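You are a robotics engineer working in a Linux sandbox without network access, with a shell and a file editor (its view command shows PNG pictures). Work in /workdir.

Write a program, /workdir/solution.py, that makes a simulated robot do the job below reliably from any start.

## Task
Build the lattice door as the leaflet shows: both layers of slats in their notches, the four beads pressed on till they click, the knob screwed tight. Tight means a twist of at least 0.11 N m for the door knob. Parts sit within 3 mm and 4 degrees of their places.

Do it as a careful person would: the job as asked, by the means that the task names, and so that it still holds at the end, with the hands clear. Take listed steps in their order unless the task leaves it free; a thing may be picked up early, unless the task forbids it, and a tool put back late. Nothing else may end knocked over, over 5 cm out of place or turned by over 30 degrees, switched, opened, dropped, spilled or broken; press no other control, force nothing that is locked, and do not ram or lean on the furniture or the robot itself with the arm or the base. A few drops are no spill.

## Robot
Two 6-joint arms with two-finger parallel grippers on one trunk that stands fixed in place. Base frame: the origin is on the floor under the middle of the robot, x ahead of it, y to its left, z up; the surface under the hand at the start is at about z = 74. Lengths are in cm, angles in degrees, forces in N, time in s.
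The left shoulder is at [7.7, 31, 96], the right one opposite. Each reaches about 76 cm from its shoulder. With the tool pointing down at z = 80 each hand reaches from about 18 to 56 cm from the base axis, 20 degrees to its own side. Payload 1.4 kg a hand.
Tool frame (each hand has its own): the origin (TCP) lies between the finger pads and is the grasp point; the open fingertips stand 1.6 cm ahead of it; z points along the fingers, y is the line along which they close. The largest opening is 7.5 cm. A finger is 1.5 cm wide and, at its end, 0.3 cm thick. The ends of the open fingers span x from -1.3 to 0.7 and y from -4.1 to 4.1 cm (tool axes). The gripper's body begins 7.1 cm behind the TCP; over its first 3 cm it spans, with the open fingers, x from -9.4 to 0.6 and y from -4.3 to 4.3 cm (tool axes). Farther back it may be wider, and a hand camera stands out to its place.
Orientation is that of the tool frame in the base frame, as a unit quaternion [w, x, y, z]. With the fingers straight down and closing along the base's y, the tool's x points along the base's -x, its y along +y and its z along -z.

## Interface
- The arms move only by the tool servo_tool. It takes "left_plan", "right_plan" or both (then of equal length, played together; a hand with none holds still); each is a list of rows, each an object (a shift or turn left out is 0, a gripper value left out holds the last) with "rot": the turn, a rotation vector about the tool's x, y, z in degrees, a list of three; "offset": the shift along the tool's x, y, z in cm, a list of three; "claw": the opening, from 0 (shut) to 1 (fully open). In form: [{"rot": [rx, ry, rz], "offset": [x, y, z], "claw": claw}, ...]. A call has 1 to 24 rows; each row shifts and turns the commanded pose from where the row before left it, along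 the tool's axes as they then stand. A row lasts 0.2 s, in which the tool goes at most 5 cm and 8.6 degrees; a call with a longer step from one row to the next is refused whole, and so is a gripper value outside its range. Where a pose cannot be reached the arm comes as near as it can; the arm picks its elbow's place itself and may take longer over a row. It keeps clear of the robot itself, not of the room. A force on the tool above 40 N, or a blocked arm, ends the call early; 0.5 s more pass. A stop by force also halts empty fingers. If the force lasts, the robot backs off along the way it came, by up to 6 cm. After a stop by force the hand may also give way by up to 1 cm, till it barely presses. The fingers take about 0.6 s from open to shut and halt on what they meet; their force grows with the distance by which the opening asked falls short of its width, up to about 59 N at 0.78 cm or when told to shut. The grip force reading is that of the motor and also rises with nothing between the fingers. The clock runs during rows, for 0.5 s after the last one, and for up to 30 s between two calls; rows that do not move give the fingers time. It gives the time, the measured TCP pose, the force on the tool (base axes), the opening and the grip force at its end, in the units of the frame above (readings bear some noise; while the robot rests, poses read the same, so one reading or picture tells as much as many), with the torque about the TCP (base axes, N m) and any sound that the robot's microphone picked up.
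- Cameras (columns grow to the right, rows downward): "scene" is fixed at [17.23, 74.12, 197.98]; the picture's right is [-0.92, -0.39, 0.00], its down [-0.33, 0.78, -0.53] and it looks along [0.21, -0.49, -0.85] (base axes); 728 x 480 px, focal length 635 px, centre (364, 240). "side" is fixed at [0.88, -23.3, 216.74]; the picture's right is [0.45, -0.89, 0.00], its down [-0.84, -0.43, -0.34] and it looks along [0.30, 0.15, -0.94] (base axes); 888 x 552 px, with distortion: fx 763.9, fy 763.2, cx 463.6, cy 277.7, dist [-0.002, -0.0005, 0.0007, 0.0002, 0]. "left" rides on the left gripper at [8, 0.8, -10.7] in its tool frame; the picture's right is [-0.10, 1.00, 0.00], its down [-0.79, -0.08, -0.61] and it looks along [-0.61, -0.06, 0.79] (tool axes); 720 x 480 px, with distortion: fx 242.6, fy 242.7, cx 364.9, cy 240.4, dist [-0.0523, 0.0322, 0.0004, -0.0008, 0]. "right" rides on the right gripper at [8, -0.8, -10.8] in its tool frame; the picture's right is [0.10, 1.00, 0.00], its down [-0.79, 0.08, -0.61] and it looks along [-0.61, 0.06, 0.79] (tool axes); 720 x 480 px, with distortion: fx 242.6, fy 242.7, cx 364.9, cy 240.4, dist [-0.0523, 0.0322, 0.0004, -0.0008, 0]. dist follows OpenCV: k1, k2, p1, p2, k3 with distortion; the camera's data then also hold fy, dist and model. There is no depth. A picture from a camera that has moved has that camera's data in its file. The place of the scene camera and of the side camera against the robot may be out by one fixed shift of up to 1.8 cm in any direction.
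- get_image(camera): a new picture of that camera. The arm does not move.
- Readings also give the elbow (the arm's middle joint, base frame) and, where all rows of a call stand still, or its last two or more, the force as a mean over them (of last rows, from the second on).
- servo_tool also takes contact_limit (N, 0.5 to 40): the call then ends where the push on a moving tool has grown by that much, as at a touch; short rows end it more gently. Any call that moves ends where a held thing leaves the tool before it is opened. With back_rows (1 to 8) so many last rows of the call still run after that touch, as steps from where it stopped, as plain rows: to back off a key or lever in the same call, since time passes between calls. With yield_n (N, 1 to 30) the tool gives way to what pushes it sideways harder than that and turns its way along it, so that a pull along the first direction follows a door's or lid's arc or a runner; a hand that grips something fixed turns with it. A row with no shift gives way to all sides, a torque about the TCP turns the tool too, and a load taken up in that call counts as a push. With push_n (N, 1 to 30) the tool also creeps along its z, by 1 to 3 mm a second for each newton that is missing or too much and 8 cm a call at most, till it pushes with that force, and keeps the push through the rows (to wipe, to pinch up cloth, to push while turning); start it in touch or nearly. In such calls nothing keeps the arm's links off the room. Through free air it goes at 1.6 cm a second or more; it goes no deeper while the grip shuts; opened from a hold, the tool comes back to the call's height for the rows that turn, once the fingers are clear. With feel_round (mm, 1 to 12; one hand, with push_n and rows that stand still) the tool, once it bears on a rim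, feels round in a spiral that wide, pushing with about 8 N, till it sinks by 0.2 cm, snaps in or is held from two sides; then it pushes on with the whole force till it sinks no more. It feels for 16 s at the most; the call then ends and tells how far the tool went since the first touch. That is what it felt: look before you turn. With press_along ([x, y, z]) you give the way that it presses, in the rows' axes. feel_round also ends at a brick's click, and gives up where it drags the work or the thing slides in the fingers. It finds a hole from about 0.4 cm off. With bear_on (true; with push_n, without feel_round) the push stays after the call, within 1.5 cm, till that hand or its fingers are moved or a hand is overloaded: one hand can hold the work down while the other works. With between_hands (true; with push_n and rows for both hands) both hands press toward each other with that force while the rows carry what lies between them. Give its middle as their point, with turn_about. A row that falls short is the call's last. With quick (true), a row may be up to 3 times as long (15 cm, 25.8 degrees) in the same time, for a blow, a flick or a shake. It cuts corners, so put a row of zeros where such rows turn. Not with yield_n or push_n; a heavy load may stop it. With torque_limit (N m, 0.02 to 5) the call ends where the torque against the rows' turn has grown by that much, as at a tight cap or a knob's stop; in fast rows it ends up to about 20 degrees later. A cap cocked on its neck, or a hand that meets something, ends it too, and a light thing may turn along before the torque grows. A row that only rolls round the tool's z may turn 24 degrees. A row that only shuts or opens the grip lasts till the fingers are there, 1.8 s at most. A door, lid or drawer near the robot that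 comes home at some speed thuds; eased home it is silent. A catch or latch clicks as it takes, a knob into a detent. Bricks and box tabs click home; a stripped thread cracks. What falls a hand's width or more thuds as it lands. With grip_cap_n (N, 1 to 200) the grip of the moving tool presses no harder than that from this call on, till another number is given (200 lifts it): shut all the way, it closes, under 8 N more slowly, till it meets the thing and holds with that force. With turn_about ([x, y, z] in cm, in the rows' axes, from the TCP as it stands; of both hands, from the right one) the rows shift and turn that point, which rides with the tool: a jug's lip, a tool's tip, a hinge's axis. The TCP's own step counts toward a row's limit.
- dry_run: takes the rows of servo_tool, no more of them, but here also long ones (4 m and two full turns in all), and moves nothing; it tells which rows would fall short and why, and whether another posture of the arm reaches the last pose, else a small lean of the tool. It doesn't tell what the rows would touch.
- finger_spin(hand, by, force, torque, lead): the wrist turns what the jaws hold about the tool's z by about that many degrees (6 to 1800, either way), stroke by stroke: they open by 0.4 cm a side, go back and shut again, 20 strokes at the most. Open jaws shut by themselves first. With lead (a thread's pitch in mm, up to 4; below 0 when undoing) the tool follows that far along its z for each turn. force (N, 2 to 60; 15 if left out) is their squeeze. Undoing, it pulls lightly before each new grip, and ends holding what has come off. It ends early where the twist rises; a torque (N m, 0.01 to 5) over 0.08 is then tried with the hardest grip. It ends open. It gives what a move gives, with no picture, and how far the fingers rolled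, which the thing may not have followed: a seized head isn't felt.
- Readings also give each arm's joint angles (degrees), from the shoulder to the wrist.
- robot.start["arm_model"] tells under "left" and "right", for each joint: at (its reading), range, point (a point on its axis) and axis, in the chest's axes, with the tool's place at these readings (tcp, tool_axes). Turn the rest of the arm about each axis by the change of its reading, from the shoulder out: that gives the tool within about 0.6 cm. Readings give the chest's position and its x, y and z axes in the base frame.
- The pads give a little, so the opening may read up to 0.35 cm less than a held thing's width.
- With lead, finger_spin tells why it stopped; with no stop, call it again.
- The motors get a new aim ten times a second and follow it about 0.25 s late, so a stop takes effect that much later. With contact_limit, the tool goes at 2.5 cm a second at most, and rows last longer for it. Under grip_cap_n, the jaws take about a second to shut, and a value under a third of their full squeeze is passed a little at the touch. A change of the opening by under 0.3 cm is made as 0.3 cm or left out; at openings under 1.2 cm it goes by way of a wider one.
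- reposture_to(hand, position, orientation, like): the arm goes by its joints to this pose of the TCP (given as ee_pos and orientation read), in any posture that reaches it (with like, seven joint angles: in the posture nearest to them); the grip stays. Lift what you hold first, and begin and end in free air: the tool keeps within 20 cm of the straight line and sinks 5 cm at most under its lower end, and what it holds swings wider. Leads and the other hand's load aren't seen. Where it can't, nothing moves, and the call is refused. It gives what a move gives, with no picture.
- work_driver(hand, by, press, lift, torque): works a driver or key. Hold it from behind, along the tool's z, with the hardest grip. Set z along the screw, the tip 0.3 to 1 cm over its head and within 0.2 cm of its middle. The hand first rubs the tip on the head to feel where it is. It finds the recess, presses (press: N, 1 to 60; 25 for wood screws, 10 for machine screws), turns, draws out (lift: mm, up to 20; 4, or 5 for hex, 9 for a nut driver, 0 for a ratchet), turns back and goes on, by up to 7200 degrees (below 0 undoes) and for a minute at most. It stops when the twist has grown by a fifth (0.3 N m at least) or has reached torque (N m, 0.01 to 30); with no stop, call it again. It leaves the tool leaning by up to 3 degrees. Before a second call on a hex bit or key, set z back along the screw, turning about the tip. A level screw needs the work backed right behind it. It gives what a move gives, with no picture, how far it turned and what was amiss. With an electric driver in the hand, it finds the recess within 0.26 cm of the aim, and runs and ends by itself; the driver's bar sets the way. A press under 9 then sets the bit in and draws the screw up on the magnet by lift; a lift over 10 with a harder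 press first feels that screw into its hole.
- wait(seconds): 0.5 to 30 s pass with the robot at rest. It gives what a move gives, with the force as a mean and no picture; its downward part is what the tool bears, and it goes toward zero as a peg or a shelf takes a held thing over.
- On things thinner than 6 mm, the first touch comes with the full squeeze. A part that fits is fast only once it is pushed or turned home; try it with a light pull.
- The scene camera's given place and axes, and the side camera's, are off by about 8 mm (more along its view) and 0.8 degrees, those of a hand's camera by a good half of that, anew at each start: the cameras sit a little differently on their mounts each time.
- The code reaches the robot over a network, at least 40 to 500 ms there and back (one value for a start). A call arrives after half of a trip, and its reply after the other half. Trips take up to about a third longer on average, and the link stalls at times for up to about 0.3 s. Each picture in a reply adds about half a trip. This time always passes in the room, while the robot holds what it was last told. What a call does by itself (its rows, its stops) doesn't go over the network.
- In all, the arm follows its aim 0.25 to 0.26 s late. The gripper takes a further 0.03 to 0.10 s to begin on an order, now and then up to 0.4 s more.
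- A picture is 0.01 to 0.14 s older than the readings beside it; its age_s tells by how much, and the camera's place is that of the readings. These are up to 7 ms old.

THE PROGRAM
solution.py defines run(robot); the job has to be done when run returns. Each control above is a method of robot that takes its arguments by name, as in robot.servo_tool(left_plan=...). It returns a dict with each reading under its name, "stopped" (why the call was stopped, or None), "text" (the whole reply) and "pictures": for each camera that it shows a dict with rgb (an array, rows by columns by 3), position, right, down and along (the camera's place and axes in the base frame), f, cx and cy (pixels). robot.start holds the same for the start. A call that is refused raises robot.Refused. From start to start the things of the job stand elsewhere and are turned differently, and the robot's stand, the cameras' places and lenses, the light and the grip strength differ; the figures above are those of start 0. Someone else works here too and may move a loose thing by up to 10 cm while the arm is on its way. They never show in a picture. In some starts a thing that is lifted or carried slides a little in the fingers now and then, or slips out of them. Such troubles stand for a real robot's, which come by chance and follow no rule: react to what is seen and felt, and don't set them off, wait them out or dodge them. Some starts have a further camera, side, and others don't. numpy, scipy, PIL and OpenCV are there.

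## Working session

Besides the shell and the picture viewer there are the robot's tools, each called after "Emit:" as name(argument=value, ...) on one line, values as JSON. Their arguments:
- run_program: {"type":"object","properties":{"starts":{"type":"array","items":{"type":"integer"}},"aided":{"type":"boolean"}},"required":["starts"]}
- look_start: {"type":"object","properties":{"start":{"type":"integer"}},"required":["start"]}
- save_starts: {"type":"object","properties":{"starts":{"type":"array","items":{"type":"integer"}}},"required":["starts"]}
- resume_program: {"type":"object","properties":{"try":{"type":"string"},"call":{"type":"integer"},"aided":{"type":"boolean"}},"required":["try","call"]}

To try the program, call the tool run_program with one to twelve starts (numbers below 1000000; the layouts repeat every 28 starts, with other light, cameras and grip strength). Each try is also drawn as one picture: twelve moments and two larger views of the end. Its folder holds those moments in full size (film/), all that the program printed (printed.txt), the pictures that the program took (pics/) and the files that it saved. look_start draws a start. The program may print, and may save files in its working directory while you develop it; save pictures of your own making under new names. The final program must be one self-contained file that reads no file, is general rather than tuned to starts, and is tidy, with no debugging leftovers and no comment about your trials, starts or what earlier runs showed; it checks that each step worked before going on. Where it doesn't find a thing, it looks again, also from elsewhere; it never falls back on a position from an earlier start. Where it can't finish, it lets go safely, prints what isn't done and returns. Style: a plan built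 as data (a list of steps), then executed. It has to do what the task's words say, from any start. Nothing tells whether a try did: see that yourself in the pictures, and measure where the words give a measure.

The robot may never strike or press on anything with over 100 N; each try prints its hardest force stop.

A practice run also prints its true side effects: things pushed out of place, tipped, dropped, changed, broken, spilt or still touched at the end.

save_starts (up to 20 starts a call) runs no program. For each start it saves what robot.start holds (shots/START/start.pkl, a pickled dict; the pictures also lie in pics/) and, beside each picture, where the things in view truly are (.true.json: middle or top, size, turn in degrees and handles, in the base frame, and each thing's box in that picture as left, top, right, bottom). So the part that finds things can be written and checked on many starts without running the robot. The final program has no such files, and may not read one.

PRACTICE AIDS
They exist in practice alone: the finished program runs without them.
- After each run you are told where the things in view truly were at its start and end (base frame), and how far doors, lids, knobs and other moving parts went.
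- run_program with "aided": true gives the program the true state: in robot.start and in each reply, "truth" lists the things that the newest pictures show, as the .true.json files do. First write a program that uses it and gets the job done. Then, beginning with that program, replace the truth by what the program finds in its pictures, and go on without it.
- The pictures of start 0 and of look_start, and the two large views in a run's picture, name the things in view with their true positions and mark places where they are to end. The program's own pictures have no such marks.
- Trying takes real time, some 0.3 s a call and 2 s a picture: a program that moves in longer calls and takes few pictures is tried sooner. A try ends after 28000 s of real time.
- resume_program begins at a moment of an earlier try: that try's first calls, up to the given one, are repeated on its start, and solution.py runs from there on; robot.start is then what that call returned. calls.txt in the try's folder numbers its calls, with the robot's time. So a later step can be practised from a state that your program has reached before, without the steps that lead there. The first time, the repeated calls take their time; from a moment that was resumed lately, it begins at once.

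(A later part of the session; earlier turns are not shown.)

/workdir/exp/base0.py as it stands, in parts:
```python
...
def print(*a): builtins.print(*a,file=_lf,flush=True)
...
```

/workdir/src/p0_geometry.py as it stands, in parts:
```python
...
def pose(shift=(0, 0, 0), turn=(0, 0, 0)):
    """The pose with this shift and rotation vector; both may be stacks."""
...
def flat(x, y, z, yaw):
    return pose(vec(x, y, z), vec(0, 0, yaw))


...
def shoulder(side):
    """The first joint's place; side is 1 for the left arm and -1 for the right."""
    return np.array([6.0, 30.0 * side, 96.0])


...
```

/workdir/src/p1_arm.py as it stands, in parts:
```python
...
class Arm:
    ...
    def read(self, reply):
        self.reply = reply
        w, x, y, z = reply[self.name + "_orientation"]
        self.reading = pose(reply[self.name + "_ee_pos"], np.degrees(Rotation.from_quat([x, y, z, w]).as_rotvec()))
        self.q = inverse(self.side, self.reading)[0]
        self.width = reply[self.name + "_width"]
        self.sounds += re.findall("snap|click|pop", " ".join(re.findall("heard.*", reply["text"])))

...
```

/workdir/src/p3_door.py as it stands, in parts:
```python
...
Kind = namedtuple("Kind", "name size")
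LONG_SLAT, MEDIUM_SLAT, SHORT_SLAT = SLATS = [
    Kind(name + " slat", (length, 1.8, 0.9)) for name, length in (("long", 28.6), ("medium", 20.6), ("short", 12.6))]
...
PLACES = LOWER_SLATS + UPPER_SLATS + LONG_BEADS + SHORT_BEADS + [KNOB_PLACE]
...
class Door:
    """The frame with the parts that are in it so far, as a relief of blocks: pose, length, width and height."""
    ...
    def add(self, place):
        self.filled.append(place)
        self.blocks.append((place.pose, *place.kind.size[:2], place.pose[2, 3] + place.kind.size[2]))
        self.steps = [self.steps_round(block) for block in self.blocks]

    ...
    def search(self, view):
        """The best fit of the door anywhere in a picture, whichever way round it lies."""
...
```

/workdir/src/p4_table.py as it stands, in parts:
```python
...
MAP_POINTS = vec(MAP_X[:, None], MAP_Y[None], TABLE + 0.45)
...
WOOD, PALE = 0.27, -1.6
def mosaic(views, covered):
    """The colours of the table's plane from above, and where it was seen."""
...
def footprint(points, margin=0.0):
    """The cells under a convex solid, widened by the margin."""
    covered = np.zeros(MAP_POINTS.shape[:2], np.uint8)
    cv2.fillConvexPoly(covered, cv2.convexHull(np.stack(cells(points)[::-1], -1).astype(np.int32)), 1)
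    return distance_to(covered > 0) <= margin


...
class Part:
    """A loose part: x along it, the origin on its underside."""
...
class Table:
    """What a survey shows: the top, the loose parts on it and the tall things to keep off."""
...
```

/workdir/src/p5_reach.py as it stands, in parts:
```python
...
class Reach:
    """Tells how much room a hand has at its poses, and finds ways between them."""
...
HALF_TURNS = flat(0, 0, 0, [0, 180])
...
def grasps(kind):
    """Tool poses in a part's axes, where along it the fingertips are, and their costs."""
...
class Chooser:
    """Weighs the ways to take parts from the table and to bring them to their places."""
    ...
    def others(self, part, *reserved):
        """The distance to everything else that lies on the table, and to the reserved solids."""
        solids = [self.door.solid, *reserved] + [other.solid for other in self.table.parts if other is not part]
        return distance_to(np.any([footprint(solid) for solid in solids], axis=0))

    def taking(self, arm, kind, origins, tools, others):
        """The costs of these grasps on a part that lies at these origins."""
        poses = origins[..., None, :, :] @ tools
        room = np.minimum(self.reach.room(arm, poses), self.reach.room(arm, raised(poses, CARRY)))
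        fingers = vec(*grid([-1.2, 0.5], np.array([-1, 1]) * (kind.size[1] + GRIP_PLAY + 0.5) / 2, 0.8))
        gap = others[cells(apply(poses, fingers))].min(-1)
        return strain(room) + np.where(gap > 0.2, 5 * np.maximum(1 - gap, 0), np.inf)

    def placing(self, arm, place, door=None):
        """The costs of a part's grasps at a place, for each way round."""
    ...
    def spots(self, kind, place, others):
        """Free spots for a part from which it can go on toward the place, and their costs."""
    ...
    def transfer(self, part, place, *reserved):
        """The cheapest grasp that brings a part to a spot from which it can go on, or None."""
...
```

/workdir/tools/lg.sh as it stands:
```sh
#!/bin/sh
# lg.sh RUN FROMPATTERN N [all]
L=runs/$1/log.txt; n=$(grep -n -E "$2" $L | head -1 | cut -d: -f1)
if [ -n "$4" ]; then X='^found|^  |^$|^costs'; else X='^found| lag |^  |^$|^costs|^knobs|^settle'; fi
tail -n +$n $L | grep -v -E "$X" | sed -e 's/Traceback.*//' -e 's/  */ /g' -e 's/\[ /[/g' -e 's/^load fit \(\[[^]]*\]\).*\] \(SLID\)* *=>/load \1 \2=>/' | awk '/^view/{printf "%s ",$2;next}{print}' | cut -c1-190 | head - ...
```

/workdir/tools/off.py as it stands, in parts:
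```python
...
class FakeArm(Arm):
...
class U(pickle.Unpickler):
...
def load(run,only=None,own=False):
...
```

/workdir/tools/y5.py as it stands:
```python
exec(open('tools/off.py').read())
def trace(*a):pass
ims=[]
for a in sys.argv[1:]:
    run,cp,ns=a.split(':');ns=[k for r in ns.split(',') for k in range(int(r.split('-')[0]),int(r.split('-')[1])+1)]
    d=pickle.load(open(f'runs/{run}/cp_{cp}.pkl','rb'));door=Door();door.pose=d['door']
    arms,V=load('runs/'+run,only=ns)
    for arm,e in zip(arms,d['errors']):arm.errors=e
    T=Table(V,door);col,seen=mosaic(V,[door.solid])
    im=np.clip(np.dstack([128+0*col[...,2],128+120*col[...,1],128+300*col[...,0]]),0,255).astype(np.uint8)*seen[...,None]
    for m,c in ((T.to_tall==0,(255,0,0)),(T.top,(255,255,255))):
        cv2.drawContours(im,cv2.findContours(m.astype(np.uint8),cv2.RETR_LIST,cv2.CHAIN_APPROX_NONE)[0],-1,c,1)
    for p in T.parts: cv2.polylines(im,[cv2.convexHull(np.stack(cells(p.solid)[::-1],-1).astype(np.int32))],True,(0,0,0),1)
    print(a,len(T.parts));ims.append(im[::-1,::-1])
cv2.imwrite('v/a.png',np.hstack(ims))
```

```bash
cd /workdir; sh tools/lg.sh 031_start47 'CHECKPOINT 15' 60 all | grep -v -E "^view|w 7.[45]" | cut -c1-220 | head -40
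```

```text
CHECKPOINT 15 call 741 t 1369.70
stud costs [inf inf inf inf inf inf inf inf inf inf inf inf inf inf inf inf inf inf inf inf inf inf inf inf inf inf inf]
SHOVE [0.59 -25.99 -0. ] right 1.56 [-0.65 -0.71 -0.28] [0.18 0.2 -0.96]
right t 1373 at [40.85 8.46 83.79] lag [-0.03 -0.09 0.65] [-0.07 -0.75 -0.08] w 0.00 
171 door fit 0.75 308 [0.15 -0.17 0.11 -0.22 -0.18 0.16]
right t 1374 at [41.06 8.58 78.43] lag [0.18 0.03 0.79] [-0.11 -0.91 0.03] w 0.00 
right t 1380 at [41.48 0.58 76.76] lag [0.82 3.36 1.15] [-3.53 -6.47 -0.53] w 0.00 
right t 1386 at [42.69 -9.91 77.39] lag [1.8 4.12 1.59] [-3.7 -9.2 -1.2] w 0.00 
right t 1390 at [43.15 -17.26 77.49] lag [1.95 3.81 1.55] [-3.26 -8.79 -1.06] w 0.00 
right t 1392 at [43.36 -16.66 77.74] lag [0.23 0.1 0.26] [-0.3 -0.68 0.21] w 0.00 
right t 1393 at [43.03 -16.91 82.61] lag [-0.1 -0.15 -0.09] [-0.33 -0.05 0.17] w 0.00 
right t 1397 at [28.05 -45.22 94.79] lag [0.06 -0.22 -0.2 ] [-0.66 0.03 0.02] w 0.00 
183 door search 0.85 1206 [43.2 -31.4 73.85] 179.13
knobs [(9.4, array([43.92, 23.68]))]
knob fit knob [-0.81 -0.01 0. ] contrast 1.55 [904, 902, 901, 871, 873, 874, 901]
stud costs [inf inf inf inf inf inf inf inf inf inf inf inf inf inf inf inf inf inf inf inf inf inf inf inf inf inf inf]
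SHOVE [-0.39 -26. -0. ] right 0.20 [-0.92 -0.38 -0.14] [0.13 0.05 -0.99]
right t 1439 at [43.54 -14.67 83.55] lag [0.29 0.02 0.36] [-0.11 -0.86 0.47] w 0.00 
184 door fit 0.83 519 [-0.01 -0.12 -0.16 -0.34 0.36 -0.07]
right t 1440 at [43.55 -14.68 78.01] lag [0.31 0.01 0.32] [-0.09 -0.97 0.47] w 0.00 
right t 1446 at [43.74 -22.98 76.62] lag [0.91 2.81 0.49] [-5.36 -3.54 -0.08] w 0.00 
right t 1452 at [43.92 -34.91 76.93] lag [0.9 2.86 0.61] [-5.6 -4.04 0.11] w 0.00 
right t 1455 at [43.72 -41.16 77.1 ] lag [0.64 3.24 0.67] [-6.09 -3.6 0.34] w 0.00 
right t 1457 at [43.81 -40.67 77.08] lag [0.08 -0.01 -0.01] [-0.73 -0.49 -0.08] w 0.00 
right t 1459 at [43.84 -40.75 82.57] lag [0.11 -0.1 -0.13] [-0.72 -0.5 0.03] w 0.00 
right t 1461 at [28.19 -44.86 94.88] lag [0.19 0.14 -0.11] [-0.64 0.14 -0.21] w 0.00 
196 door search 0.89 1092 [43.15 -55.29 73.72] 177.59
knobs [(9.0, array([43.98, 23.7 ]))]
knob fit knob [-0.87 -0.14 0. ] contrast 1.56 [897, 894, 895, 871, 870, 872, 894]
stud costs [inf inf inf inf inf inf inf inf inf inf inf inf inf inf inf inf inf inf inf inf inf inf inf inf inf inf inf]
SHOVE [-1.09 -25.98 -0. ] right 1.26 [-0.67 -0.74 -0.07] [0.14 -0.03 -0.99]
right t 1504 at [44.07 -38.45 83.51] lag [0.43 0.01 0.32] [0.07 -0.84 0.46] w 0.00 
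197 door fit 0.80 339 [0.12 0.12 0.07 0.16 0.07 -0.17]
right t 1506 at [44.18 -38.39 77.93] lag [0.54 0.07 0.24] [0.07 -0.85 0.31] w 0.00 
```

```bash
cd /workdir; sh tools/lg.sh 031_start55 'CHECKPOINT 16' 200 all | grep -v -E "w 7.[45]" | cut -c1-200 | awk '/TROUBLE/{print;exit}{print}' | grep -E "stroke|TROUB|TRUTH|=====|feel|left the" | head -50; sh tools/lg.sh 031_start55 'CHECKPOINT 16' 400 all | grep -B9 "TROUBLE" | head -10 | cut -c1-250
```

```text
===== knob [-12.8 0. ] lying knob [29.85 26.2 ] 5.80 left [0.88 -0. 1.8 -0. -2. -0. ] SPOT lying knob [37. 35.] -90.00
===== knob [-12.8 0. ] lying knob [37. 35.] 12.15 left [1.24 -0. 1.59 -0. 42. -0. ] SPOT knob [29.5 10. ] -157.50
===== knob [-12.8 0. ] knob [29.5 10. ] 2.21 right [0. -0. 3.15 -0. 0. -0. ]
feel 0.00 0.00 [-0.14 -0.04 0.47]
TRUTH knob [-0.05 -0.1 0.55] yaw -23.00 tilt 0 z [77.1, 80.4] frame [36.0, -12.3, 75.8] -180.00
stroke 0 0.09 [-0.06 0.11 0.6 ]
stroke 1 0.07 [-0.06 0.11 0.58]
stroke 2 0.04 [0.02 0.02 0.59]
stroke 3 0.04 [0.07 0.08 0.57]
stroke 4 0.02 [0.04 -0.04 0.57]
stroke 5 0.08 [0.04 0.08 0.61]
stroke 6 0.10 [-0.13 0.12 0.56]
stroke 7 0.06 [-0.07 0.04 0.57]
stroke 8 0.06 [-0.15 0.04 0.6 ]
stroke 9 0.05 [-0.09 0.02 0.62]
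stroke 10 0.06 [-0.09 -0.01 0.57]
stroke 11 0.06 [-0.14 -0.11 0.51]
stroke 12 0.06 [-0.07 0.03 0.64]
stroke 13 0.08 [-0.17 0.06 0.54]
stroke 14 0.01 [-0.09 0.06 0.68]
stroke 15 0.07 [-0.11 0.06 0.65]
stroke 16 0.05 [-0.16 0.01 0.54]
stroke 17 0.02 [-0.18 -0.02 0.49]
stroke 18 0.05 [-0.17 0.05 0.57]
stroke 19 0.05 [-0.17 -0. 0.58]
stroke 20 0.01 [-0.19 0.04 0.54]
stroke 21 0.03 [-0.23 -0.01 0.65]
stroke 22 0.08 [-0.2 -0.01 0.26]
stroke 23 0.60 [-0.29 -0.26 0.64]
right t 1379 at [50.26 -10.82 80.01] lag [1.04 1.44 0.37] [0.62 -3.84 -25.31] w 0.00 stopped in row 9 (right hand): the held thing left the tool; the commanded pose is now the measured one
TROUBLE screw the knob tight 
right t 1362 at [49.17 -11.97 79.83] lag [-0.02 0.29 0.18] [0.49 -0.41 -0.41] w 3.37 
right t 1365 at [48.9 -12.05 79.83] lag [-0.3 0.22 -0.32] [-0.43 0.01 0.22] w 3.37 
right t 1366 at [48.94 -12.02 79.81] lag [-0.26 0.25 -0.34] [-0.18 -0.01 -0.2 ] w 2.36 
right t 1370 at [49.51 -12.04 79.81] lag [0.32 0.21 0.16] [0.83 -0.94 -4.1 ] w 2.36 
stroke 23 0.60 [-0.29 -0.26 0.64]
right t 1371 at [49.29 -11.87 79.79] lag [0.1 0.39 0.15] [0.59 -0.85 -0.79] w 3.37 
right t 1374 at [49.01 -11.98 79.91] lag [-0.19 0.28 -0.24] [-0.28 0.05 0.05] w 3.37 
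right t 1376 at [48.96 -11.97 79.96] lag [-0.24 0.29 -0.19] [-0.12 0.09 -0.05] w 2.36 
right t 1379 at [50.26 -10.82 80.01] lag [1.04 1.44 0.37] [0.62 -3.84 -25.31] w 0.00 stopped in row 9 (right hand): the held thing left the tool; the commanded pose is now the measured one
TROUBLE screw the knob tight 
```

```bash
cd /workdir; sh tools/lg.sh 031_start56 'CHECKPOINT 16' 24 | cut -c1-200; echo; sh tools/lg.sh 031_start62 'CHECKPOINT 8' 60 | grep -E "RAKE|=====|TROUB|SECOND" | head -24 | sed 's/Kind(name=//; s/size=([^)]*))//'
```

```text
CHECKPOINT 16 call 696 t 1431.40
===== knob [-12.8 0. ] lying knob [37.06 -47.54] 5.57 right [0.72 0. 1.8 3.14 -0. 179.97] SPOT lying knob [47. -30.] -90.00
164 knob fit lying knob [-0.12 0.02 -0.1 ] contrast 1.68 [3153, 3777, 3779, 3291, 3290, 3291, 3776]
===== knob [-12.8 0. ] lying knob [47. -30.] 5.54 right [0.92 -0. 1.8 -0. 2. -0. ] SPOT lying knob [39.5 -37.5] 112.50
165 knob fit lying knob [-0.2 -0.57 -1.83] contrast 1.61 [3215, 3759, 3761, 3389, 3378, 3386, 3760]
===== knob [-12.8 0. ] lying knob [39.5 -37.5] 5.54 right [0.92 -0. 1.8 -0. 2. -0. ] SPOT lying knob [42. -27.5] -157.50
166 knob fit lying knob [0.42 -0.11 360.22] contrast 1.65 [3145, 3741, 3739, 3357, 3357, 3356, 3741]
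===== knob [-12.8 0. ] lying knob [42. -27.5] 5.53 right [0.92 -0. 1.8 -0. 2. -0. ] SPOT lying knob [39.5 -30. ] -112.50
167 knob fit lying knob [-0.02 -0.25 359.59] contrast 1.65 [3114, 3671, 3674, 3295, 3300, 3315, 3676]
===== knob [-12.8 0. ] lying knob [39.5 -30. ] 5.54 right [0.92 -0. 1.8 -0. 2. -0. ] SPOT lying knob [39.5 -40. ] 135.00
168 knob fit lying knob [-0.2 0.03 1.03] contrast 1.64 [3229, 3787, 3790, 3388, 3396, 3392, 3788]
===== knob [-12.8 0. ] lying knob [39.5 -40. ] 5.53 right [0.92 -0. 1.8 -0. 2. -0. ] SPOT lying knob [39.5 -37.5] 112.50
169 knob fit lying knob [0.15 -0.21 -0.18] contrast 1.65 [3139, 3671, 3671, 3282, 3286, 3289, 3670]
===== knob [-12.8 0. ] lying knob [39.5 -37.5] 5.54 right [0.92 -0. 1.8 -0. 2. -0. ] SPOT lying knob [42. -27.5] -157.50
170 knob fit lying knob [0.21 0.07 -0.83] contrast 1.65 [3094, 3622, 3624, 3257, 3253, 3252, 3622]
===== knob [-12.8 0. ] lying knob [42. -27.5] 5.53 right [0.92 -0. 1.8 -0. 2. -0. ] SPOT lying knob [39.5 -30. ] -112.50
171 knob fit lying knob [-0.1 -0.25 360.29] contrast 1.65 [3130, 3670, 3669, 3290, 3291, 3287, 3670]
TROUBLE screw the knob tight 
<run_path>.Trouble: no hand can bring a knob to its place
172 173 174 175 176 177 178 179 180 181 182 183 door search 0.89 1160 [44.01 -3.75 73.88] -94.63
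knob fit lying knob [-0.36 0.01 247.43] contrast 1.59 [931, 1186, 1185, 1185, 1274, 1272, 1272]
===== knob [-12.8 0. ] lying knob [39.52 -29.92] 5.54 right [0.92 -0. 1.8 -0. 2. -0. ] SPOT lying knob [39.5 -40. ] 135.00
184 knob fit lying knob [0.03 -0.1 359.61] contrast 1.65 [3235, 3865, 3866, 3457, 3455, 3458, 3866]
===== knob [-12.8 0. ] lying knob [39.5 -40. ] 5.53 right [0.92 -0. 1.8 -0. 2. -0. ] SPOT lying knob [39.5 -37.5] 112.50

===== upper medium slat [2.83 2.83] medium slat [73.57 20.19]
RAKE left 'medium slat',  40.98 [74.82 29.3 75.25] [0.69 -0.01 -0.72] [-16.38 -8.81 0. ]
===== upper medium slat [2.83 2.83] medium slat [61.72 13.13]
RAKE left 'medium slat',  34.19 [57.47 25.24 75.67] [0.21 -0.02 -0.98] [2.04 -6.28 0. ]
===== upper medium slat [2.83 2.83] medium slat [63.4 8.07]
RAKE left 'medium slat',  36.71 [59.04 20.22 75.64] [0.27 -0.05 -0.96] [2.04 -6.28 0. ]
===== upper medium slat [2.83 2.83] medium slat [65.01 3.18]
RAKE right 'medium slat',  37.19 [68.04 -9.19 75.39] [0.56 0.19 -0.81] [-2.04 6.28 0. ]
===== upper medium slat [2.83 2.83] medium slat [63.55 7.61]
RAKE left 'medium slat',  37.16 [59.08 19.8 75.6 ] [0.34 -0.06 -0.94] [2.04 -6.28 0. ]
===== upper medium slat [2.83 2.83] medium slat [65.04 2.71]
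RAKE right 'medium slat',  37.61 [67.67 -9.79 75.33] [0.61 0.2 -0.77] [-1.87 6.33 0. ]
===== upper medium slat [2.83 2.83] medium slat [63.83 7.19]
RAKE left 'medium slat',  37.79 [63.67 16.75 75.46] [0.52 -0.12 -0.85] [-7.09 -2.57 0. ]
===== upper medium slat [2.83 2.83] medium slat [60.27 5.67]
RAKE right 'medium slat',  34.83 [64.13 -6.47 75.51] [0.44 0.18 -0.88] [-4.16 10.83 0. ]
TROUBLE lay one upper medium slat recent call last):
===== upper medium slat [2.83 2.83] medium slat [56.93 14.28]
RAKE left 'medium slat',  32.59 [52.2 25.2 75.68] [0.14 -0.01 -0.99] [2.18 -5.27 0. ]
===== upper medium slat [2.83 2.83] medium slat [58.9 10.23]
RAKE left 'medium slat',  32.57 [53.82 22. 75.68] [0.14 -0.02 -0.99] [2.53 -6.1 0. ]
===== upper medium slat [2.83 2.83] medium slat [60.8 5.61]
RAKE right 'medium slat',  32.84 [64.96 -6.4 75.51] [0.44 0.17 -0.88] [-4.44 10.72 0. ]
```

```bash
cd /workdir; cat > tools/st.py <<'E'
exec(open('tools/off.py').read())
def state(run,cp):
    d=U(open(f'runs/{run}/cp_{cp}.pkl','rb')).load();door=Door();door.pose=d['door'];[door.add(p) for p in PLACES[:d['filled']]]
    arms=[FakeArm('left'),FakeArm('right')]
    for a,e,m in zip(arms,d['errors'],d['aims']):a.errors=e;a.aim=m
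    t=Table.__new__(Table);t.__dict__.update(d['table']);t.parts=[Part(Kind(*k),p) for k,p in d['parts']]
    return arms,door,t
def draw(door,t,extra=(),sc=2):
    im=np.zeros(MAP_POINTS.shape[:2]+(3,),np.uint8);im[t.top]=(90,130,90);im[t.to_tall==0]=(200,200,200);im[footprint(door.solid)]=(30,50,110)
    for p in t.parts: im[footprint(p.solid)]=(40,160,230) if p.kind in SLATS else (30,50,160)
    for s,c in extra: im[footprint(s)]=c
    for side in(1,-1):
        r=norm(MAP_POINTS[...,:2]-shoulder(side)[:2],axis=-1);im[abs(r-50)<.15]=255
    return im[:320][::-1,::-1].copy()
E
cat > tools/z6.py <<'E'
exec(open('tools/st.py').read())
arms,door,t=state('031_start62',8)
p=[p for p in t.parts if p.kind==MEDIUM_SLAT][0];p.pose=flat(56.93,14.28,74,114)
ch=Chooser(arms,Reach(door,t));place=PLACES[7];print(place.name,(door.pose@place.pose)[:3,3])
for a in arms:
    print(a.name,'take',ch.taking(a,p.kind,p.pose@HALF_TURNS,grasps(p.kind)[0],ch.others(p)).min(),'place',ch.placing(a,place).min(),np.isfinite(ch.placing(a,place)).sum())
s,c=ch.spots(p.kind,place,ch.others(p));print(len(s),s[:,1,3].max(),ch.transfer(p,place))
ex=[(Part(p.kind,x).solid,(255,0,0)) for x in s[np.argsort(-s[:,1,3])[:3]]]
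im=draw(door,t,ex)
arms,door,t=state('031_start43',12);im2=draw(door,t)
cv2.imwrite('v/a.png',np.hstack([im,im2]))
E
python3 tools/z6.py; grep "found medium" runs/031_start62/log.txt | tail -45 | awk '{print $4,$5,$6,$7}' | tr '\n' ';' | cut -c1-600
```

```text
upper medium slat [ 47.14 -11.9   75.7 ]
left take 0.23096247187775715 place inf 0
right take inf place 0.5418674361586175 41
203 -27.5 None
[56.93 14.28] 112.50 gain;[58.9 10.23] 112.50 gain;[60.8 5.61] 112.50 gain;[57.28 14.26] 111.00 gain;[59.34 9.92] 111.00 gain;[61.33 4.91] 111.00 gain;[57.88 13.66] 111.00 gain;[59.93 9.43] 111.00 gain;[61.73 4.48] 112.50 gain;[61.71 4.54] 112.50 gain;[58.6 13.79] 111.00 gain;[60.28 9.41] 111.00 gain;[62.29 4.67] 111.00 gain;[64.29 -0.28] 111.00 gain;[62.53 4.17] 111.00 gain;[64.61 -0.62] 112.50 gain;[63.16 4.37] 111.00 gain;[64.94 -0.11] 112.50 gain;[64.95 -0.14] 112.50 gain;[63.91 2.9 ] 111.00;[62.52 6.82] 111.00 gain;[64.42 1.84] 111.00 gain;[62.77 6.57] 112.50 gain;[64.74 1.56] 112.50 gain
```

View /workdir/v/a.png

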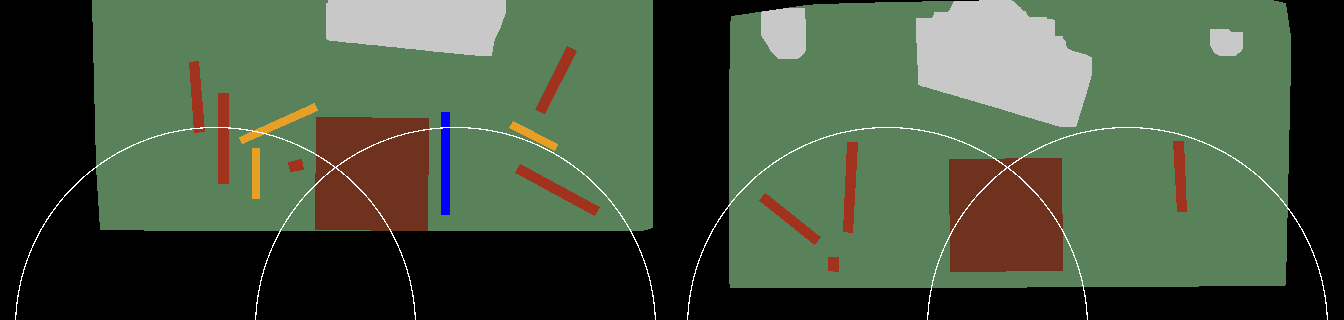

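```bash
cd /workdir; sh tools/lg.sh 031_start43 'CHECKPOINT 12' 44 | sed 's/Kind(name=//; s/size=([^)]*))//' | cut -c1-150; echo; sh tools/lg.sh 031_start53 'CHECKPOINT 10' 14 | sed 's/Kind(name=//; s/size=([^)]*))//' | cut -c1-150
```

```text
CHECKPOINT 12 call 404 t 672.90
===== long bead [-0. -10.] long bead [41.08 39.34] 5.41 left [4.31 0. 1.72 -0. 10. -0. ]
94 bar fit [0.99, 0.35] [-0.07 -0.08 0. 0. 0. 0.02]
95 load fit 0.91 [0.04 -0. 0.1 ] gain 0.00
96 load fit 0.83 [0. -0.01 -0.04] gain 0.00
door fit 0.76 726 [-0.04 -0.09 -0.1 0.1 0.06 0.03]
near pin 0.00 0.00 [0.04 -0. 0.35 0.07 -0.03 1.3 ]
far on rim [0. 0.01 -0. 0.02 0.02 0.61]
far swayed 2 [-0.01 0.05 0.08 -0.01 0.07 0.29]
97 door fit 0.81 739 [-0.02 0.02 -0.03 0.14 0.01 0.1 ]
press 3 [-0.07 0.09 -0.29 -0.22 0.31 0.27] [0.5, -1.4, 5.2] []
press 12 [-0.01 0.17 -0.2 -0.29 0.45 0.28] [-1.2, 0.3, 13.4] []
press 16 [0.05 0.14 -0.11 -0.35 0.6 0.38] [-0.5, 0.6, 18.7] []
press 20 [0.05 0.18 -0.09 -0.32 0.71 0.27] [-0.4, 1.1, 19.4] []
98 door fit 0.85 792 [0.03 0.07 -0.01 0.21 0.17 -0.2 ]
press 3 [0.19 0.24 -0.22 0.26 -0.16 -0.27] [-0.6, 0.1, 4.2] []
press 12 [0.22 0.22 -0.05 0.09 0.38 -0.23] [-0.7, -1.4, 13.2] []
press 16 [0.25 0.25 -0.02 0.09 0.38 -0.23] [1.4, 2.4, 16.0] []
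99 door fit 0.85 516 [-0.09 -0.05 0.01 0.11 0.07 0.22]
press 3 [-0.19 0.3 -0.21 -0.65 -0.44 -0.2 ] [-0.1, 1.1, 6.0] []
press 12 [-0.19 0.45 -0.07 -0.93 -0.28 -0.22] [0.1, 0.6, 13.7] []
press 16 [-0.16 0.48 -0.03 -0.93 -0.28 -0.22] [0.7, 0.4, 16.8] []
TROUBLE press on one long bead 
<run_path>.Trouble: the long bead does not click
100 101 102 103 104 105 106 107 108 109 110 111 door search 0.92 1043 [34.06 0.47 73.96] -89.41
knob fit lying knob [-0.01 0.02 359.2 ] contrast 1.68 [1561, 2455, 2456, 2184, 2184, 2185, 2456]
===== long bead [-0. -10.] long bead [42.35 42.41]
RAKE left 'long bead',  19.62 [41.74 32.06 75.68] [0.14 0.01 -0.99] [-7.32 3.51 0. ]
112 bar fit [0.97, 0.18] [-0.09 -0.06 0. 0. 0. 0.17]
113 114 115 116 117 118 119 120 121 122 123 124 door search 0.92 1043 [34.08 0.51 73.95] -89.43
knob fit lying knob [-0.02 -0.02 359.76] contrast 1.69 [1523, 2428, 2426, 2140, 2141, 2141, 2429]
===== long bead [-0. -10.] long bead [40.65 43.49]
RAKE left 'long bead',  18.02 [49.19 53.67 75.67] [0.18 0.1 -0.98] [-7.53 -8.82 0. ]
125 bar fit [0.9, 0.51] [0.18 0.03 0. 0. 0. 0.06]
126 127 128 129 130 131 132 133 134 135 136 137 door search 0.93 1047 [34.05 0.58 73.92] -89.42
knob fit lying knob [-0.03 -0.03 -0.5 ] contrast 1.69 [1473, 2347, 2346, 2033, 2040, 2033, 2344]
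===== long bead [-0. -10.] long bead [34.76 36.75]
RAKE left 'long bead',  16.30 [43.39 47. 75.68] [0.13 0.06 -0.99] [-7.53 -8.82 0. ]
138 bar fit [0.94, 0.5] [0.09 0.08 0. 0. 0. 0.63]
139 140 141 142 143 144 145 146 147 148 149 150 door search 0.93 1045 [34.13 0.47 73.96] -89.32
knob fit lying knob [-0.03 -0.01 -0.16] contrast 1.67 [1541, 2431, 2428, 2153, 2150, 2151, 2431]
===== long bead [-0. -10.] long bead [28.34 29.51]
RAKE left 'long bead',  17.65 [31.43 39.24 75.68] [0.13 0.05 -0.99] [6.02 -5.44 0. ]
151 bar fit [0.93, 0.47] [0.19 -0.1 0. 0. 0. 0.62]

CHECKPOINT 10 call 499 t 819.70
===== upper short slat [5.66 5.66] short slat [67.5 41.52]
RAKE left 'short slat',  39.34 [69.96 36.63 75.46] [0.53 0.05 -0.85] [-10.97 3.45 0. ]
138 bar fit [0.9, 0.41] [0.15 -0.2 0. 0. 0. 0.2 ]
139 140 141 142 143 144 145 146 147 148 149 150 door search 0.93 1045 [44.78 6.72 73.97] -92.96
knob fit lying knob [-0.28 -0.15 314.28] contrast 1.67 [831, 1635, 1456, 1454, 1454, 1635, 1633]
SECOND SURVEY 5
outlook 7.23 1.00 0.66 69.06
151 outlook 17.77 1.00 -0.10 134.18
152 outlook 6.38 1.00 0.61 13.32
153 outlook 7.74 1.00 0.60 85.89
154 TROUBLE lay one upper short slat 889, in carry_out
<run_path>.Trouble: no short slat is to be seen
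155 156 157 158 159 160 161 162 163 164 165 166 door search 0.94 1045 [44.77 6.7 73.92] -93.01
```

```bash
cd /workdir; n=$(grep -n "^view 150" runs/031_start53/log.txt | cut -d: -f1); tail -n +$n runs/031_start53/log.txt | head -9 | cut -c1-150; python3 tools/y5.py 031_start53:10:139-150; python3 -c "
import cv2
im=cv2.imread('v/a.png');cv2.imwrite('v/a.png',cv2.resize(im[80:260,40:260],None,fx=3,fy=3))"
```

```text
view 150 right
door search 0.93 1045 [44.78  6.72 73.97] -92.96
found long bead [50.52 46.53] 12.00 gain 1.00 red 0.90 free 0.87
found long bead [ 46.94 -40.09] 96.00 gain 1.04 red 0.89 free 1.00
found short bead [56.6  61.24] 165.00 gain 1.04 red 0.93 free 1.00
found short bead [ 61.44 -39.81] 136.50 gain 1.03 red 0.89 free 1.00
knobs [(11.4, array([34.46, 33.43]))]
knob fit lying knob [ -0.28  -0.15 314.28] contrast 1.67 [831, 1635, 1456, 1454, 1454, 1635, 1633]
SECOND SURVEY 5
031_start53:10:139-150 5
```

View /workdir/v/a.png

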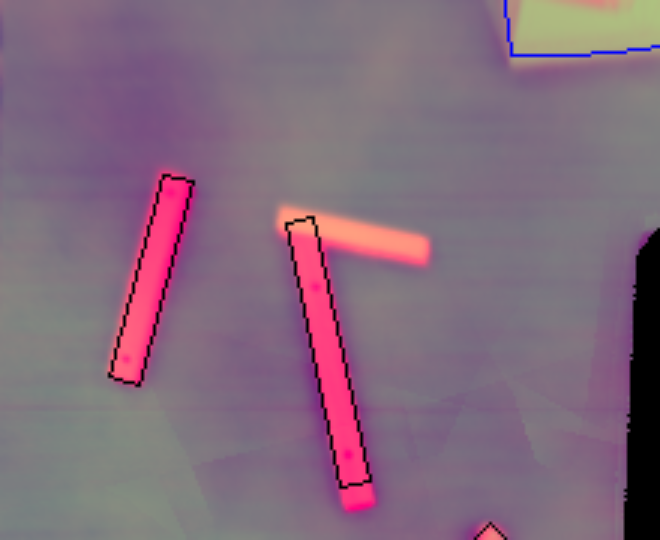

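```bash
cd /workdir; cat > tools/z7.py <<'E'
import re,glob,sys,numpy as np
def arr(s):return np.array(s.split(),float)
for f in sorted(g for a in sys.argv[1:] for g in glob.glob(f'runs/{a}_*/log.txt')):
    L=open(f).read().split('\n');found=[];groups=[];prev=False
    for i,l in enumerate(L):
        m=re.match(r'found (\w+ \w+) \[([^\]]*)\] ([-\d.]+)',l)
        if m:
            if not prev:groups.append((i,[]))
            groups[-1][1].append((m[1],arr(m[2]),float(m[3])))
        prev=bool(m)
    n=0
    for i,l in enumerate(L):
        if l.startswith('RAKE'):
            n+=1
            if n>4 or '_start43' in f:break
            kind=re.search(r"name='([^']*)'",l)[1];tcp,z,sh=map(arr,re.findall(r'\[([^\]]*)\]',l));tip=tcp+1.6*z
            b=[g for j,g in groups if j<i][-1];a=[g for j,g in groups if j>i]
            if not a:continue
            p=min([x for x in b if x[0]==kind],key=lambda x:np.linalg.norm(x[1]-tip[:2]),default=None)
            q=min([x for x in a[0] if x[0]==kind],key=lambda x:np.linalg.norm(x[1]-p[1]-.6*sh[:2]),default=None) if p else None
            if not q:continue
            y=np.radians(p[2]);R=np.array([[np.cos(y),np.sin(y)],[-np.sin(y),np.cos(y)]])
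            print(f[5:-8],kind,'tilt %2.0f'%np.degrees(np.arccos(-z[2])),'leandir',(R@z[:2]).round(1),'tip',(R@(tip[:2]-p[1])).round(1),'shift',(R@sh[:2]).round(1),'-> move',(R@(q[1]-p[1])).round(1),'turn %.0f'%((q[2]-p[2]+90)%180-90))
E
python3 tools/z7.py 030 031
```

```text
030_start28 short slat tilt 52 leandir [-0.2 -0.8] tip [ 4.8 -2.4] shift [-3.4 10.1] -> move [-0.3  0. ] turn 0
030_start28 short slat tilt 52 leandir [-0.2 -0.8] tip [ 4.8 -2.4] shift [-3.4 10.1] -> move [-2.   6.7] turn 18
030_start28 short slat tilt 32 leandir [-0.3 -0.4] tip [ 4.8 -3.3] shift [-1.2  8.3] -> move [-0.  0.] turn 0
030_start28 short slat tilt 32 leandir [-0.3 -0.4] tip [ 4.8 -3.3] shift [-1.2  8.3] -> move [-0.1 -0.1] turn 2
030_start31 short slat tilt 28 leandir [-0.  -0.5] tip [ 4.8 -3.3] shift [-3.4 11. ] -> move [-2.6  7.6] turn 20
030_start34 short slat tilt 24 leandir [-0.2  0.3] tip [4.8 1.6] shift [-0.  -3.4] -> move [ 0.1 -2.8] turn -9
030_start36 short slat tilt 40 leandir [ 0.5 -0.4] tip [-4.8 -3.3] shift [0.  5.1] -> move [0.4 2.5] turn -4
030_start38 short slat tilt 44 leandir [-0.1 -0.7] tip [-4.8 -3.3] shift [ 3.4 11. ] -> move [2.4 9. ] turn 2
030_start38 short slat tilt 36 leandir [ 0.  -0.6] tip [ 4.8 -3.3] shift [-3.4 11. ] -> move [-2.5  7.9] turn 10
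030_start41 short bead tilt 36 leandir [ 0.1 -0.6] tip [-7.2 -3.6] shift [ 5.4 14.9] -> move [3.4 8.2] turn -42
030_start50 short slat tilt 24 leandir [ 0.  -0.4] tip [ 8.7 -0. ] shift [-11.6  -0. ] -> move [0. 0.] turn 0
030_start52 short slat tilt 36 leandir [ 0.2 -0.5] tip [-4.8 -3.3] shift [ 3.4 11. ] -> move [2.7 8.1] turn -2
030_start52 short slat tilt 32 leandir [ 0.5 -0.2] tip [-4.8 -3.3] shift [1.2 8.3] -> move [0.7 2.9] turn -24
030_start52 short bead tilt 36 leandir [-0.1 -0.6] tip [ 7.2 -3.6] shift [-5.4 14.9] -> move [-3.8  9. ] turn 34
031_start53 short slat tilt 44 leandir [ 0.1 -0.7] tip [ 4.8 -3.3] shift [-3.5 11. ] -> move [-2.7  9.3] turn 0
031_start53 short slat tilt 32 leandir [-0.  -0.5] tip [-4.8 -3.3] shift [ 3.4 11. ] -> move [2.4 7.5] turn -16
031_start54 short slat tilt 40 leandir [ 0.3 -0.6] tip [-4.8 -3.3] shift [0.  5.1] -> move [0.3 2.5] turn -6
031_start54 short slat tilt 44 leandir [-0.3 -0.6] tip [ 4.8 -3.3] shift [-3.4 11. ] -> move [-3.3  7.9] turn 12
031_start55 long bead tilt 36 leandir [ 0.1 -0.6] tip [ 9.7 -3.6] shift [-3.1 14.1] -> move [-0.3  4.2] turn 51
031_start56 short slat tilt 52 leandir [-0.3 -0.7] tip [ 4.8 -2.4] shift [-3.5 10.1] -> move [-3.5  7.5] turn 3
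031_start56 short slat tilt 40 leandir [-0.3 -0.6] tip [ 4.8 -3.3] shift [-3.4 11. ] -> move [-3.1  8. ] turn 12
031_start59 short slat tilt 28 leandir [-0.  -0.5] tip [ 4.8 -3.3] shift [-3.4 11. ] -> move [-2.3  7.4] turn 21
031_start62 medium slat tilt 44 leandir [-0.1 -0.7] tip [ 8.8 -3.3] shift [-7.  17.2] -> move [-5.8 12.5] turn 12
031_start62 medium slat tilt 11 leandir [-0.1 -0.2] tip [12.7 -0. ] shift [-6.6  0. ] -> move [-5.3 -0. ] turn 0
031_start62 medium slat tilt 16 leandir [-0.1 -0.2] tip [12.7  0. ] shift [-6.6  0. ] -> move [-5.1 -0. ] turn 0
031_start62 medium slat tilt 36 leandir [ 0.  -0.6] tip [-12.7  -0. ] shift [ 6.6 -0. ] -> move [4.7 0. ] turn 0
031_start78 short slat tilt 24 leandir [-0.  -0.4] tip [ 4.8 -3.3] shift [-0.   5.1] -> move [ 1.  -0.1] turn 36
```

```bash
cd /workdir; cat > tools/z8.py <<'E'
exec(open('tools/st.py').read())
def trace(*a):pass
for run in sys.argv[1:]:
    arms,door,t=state(run,0);A,V=load('runs/'+run,only=list(range(1,7))+list(range(13,19)))
    for a,b in zip(A,arms):a.errors=b.errors
    col,seen=mosaic(V,[door.solid]);out={}
    for p in t.parts:
        c=col[footprint(p.solid)&(col[...,0]>WOOD)];out.setdefault('slat' if p.kind in SLATS else 'bead' if p.kind in BEADS else 'knob',[]).append(c)
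    print(run,*['%s pale %s ratio %s'%(k,np.percentile(np.vstack(v)[:,2],[3,50,97]),np.percentile(np.vstack(v)[:,2]/np.vstack(v)[:,0],[3,50,97])) for k,v in sorted(out.items()) if k!='knob'])
E
python3 tools/z8.py 031_start{43,47,49,53,54,55,56,59,78} 030_start{28,31,34,36,38,41,50,52}
```

```text
031_start43 bead pale [-2.87 -2.5  -1.07] ratio [-3.21 -2.81 -2.43] slat pale [-1.33 -0.99 -0.55] ratio [-2.45 -1.88 -1.03]
031_start47 bead pale [-2.75 -2.47 -1.05] ratio [-3.32 -2.94 -2.57] slat pale [-1.31 -1.07 -0.66] ratio [-2.69 -2.05 -1.58]
031_start49 bead pale [-2.93 -2.57 -1.01] ratio [-3.28 -2.85 -2.56] slat pale [-1.23 -0.98 -0.63] ratio [-2.45 -1.83 -1.37]
031_start53 bead pale [-2.69 -2.38 -1.22] ratio [-3.1  -2.72 -2.5 ] slat pale [-1.09 -0.84 -0.54] ratio [-2.15 -1.61 -1.07]
031_start54 bead pale [-3.04 -2.76 -1.23] ratio [-3.34 -2.95 -2.66] slat pale [-1.26 -1.01 -0.62] ratio [-2.46 -1.88 -1.41]
031_start55 bead pale [-2.98 -2.62 -1.23] ratio [-3.19 -2.83 -2.42] slat pale [-1.27 -0.93 -0.58] ratio [-2.44 -1.71 -1.09]
031_start56 bead pale [-2.83 -2.5  -1.03] ratio [-3.44 -2.97 -2.65] slat pale [-1.32 -1.07 -0.72] ratio [-2.67 -2.14 -1.71]
031_start59 bead pale [-3.   -2.6  -1.03] ratio [-3.19 -2.82 -2.57] slat pale [-1.3  -0.94 -0.65] ratio [-2.46 -1.77 -1.25]
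031_start78 bead pale [-2.89 -2.56 -1.17] ratio [-3.29 -2.84 -2.49] slat pale [-1.28 -0.98 -0.64] ratio [-2.39 -1.83 -1.31]
030_start28 bead pale [-3.03 -2.7  -1.31] ratio [-3.37 -2.88 -2.61] slat pale [-1.23 -0.96 -0.56] ratio [-2.43 -1.76 -1.29]
030_start31 bead pale [-3.31 -2.87 -1.12] ratio [-3.47 -3.01 -2.7 ] slat pale [-1.42 -1.06 -0.67] ratio [-2.6  -1.91 -1.39]
030_start34 bead pale [-3.01 -2.59 -1.04] ratio [-3.57 -3.09 -2.72] slat pale [-1.42 -1.16 -0.74] ratio [-2.71 -2.23 -1.76]
030_start36 bead pale [-3.27 -2.92 -1.31] ratio [-3.46 -3.05 -2.78] slat pale [-1.35 -1.12 -0.7 ] ratio [-2.64 -2.06 -1.63]
030_start38 bead pale [-2.83 -2.44 -1.01] ratio [-3.31 -2.91 -2.54] slat pale [-1.31 -1.03 -0.73] ratio [-2.56 -2.03 -1.57]
030_start41 bead pale [-2.98 -2.68 -1.3 ] ratio [-3.29 -2.89 -2.55] slat pale [-1.28 -1.02 -0.69] ratio [-2.46 -1.88 -1.4 ]
030_start50 bead pale [-2.92 -2.6  -1.18] ratio [-3.24 -2.84 -2.55] slat pale [-1.24 -0.93 -0.61] ratio [-2.36 -1.73 -1.18]
030_start52 bead pale [-2.92 -2.67 -1.1 ] ratio [-3.47 -3.07 -2.62] slat pale [-1.36 -1.12 -0.74] ratio [-2.59 -2.14 -1.7 ]
```

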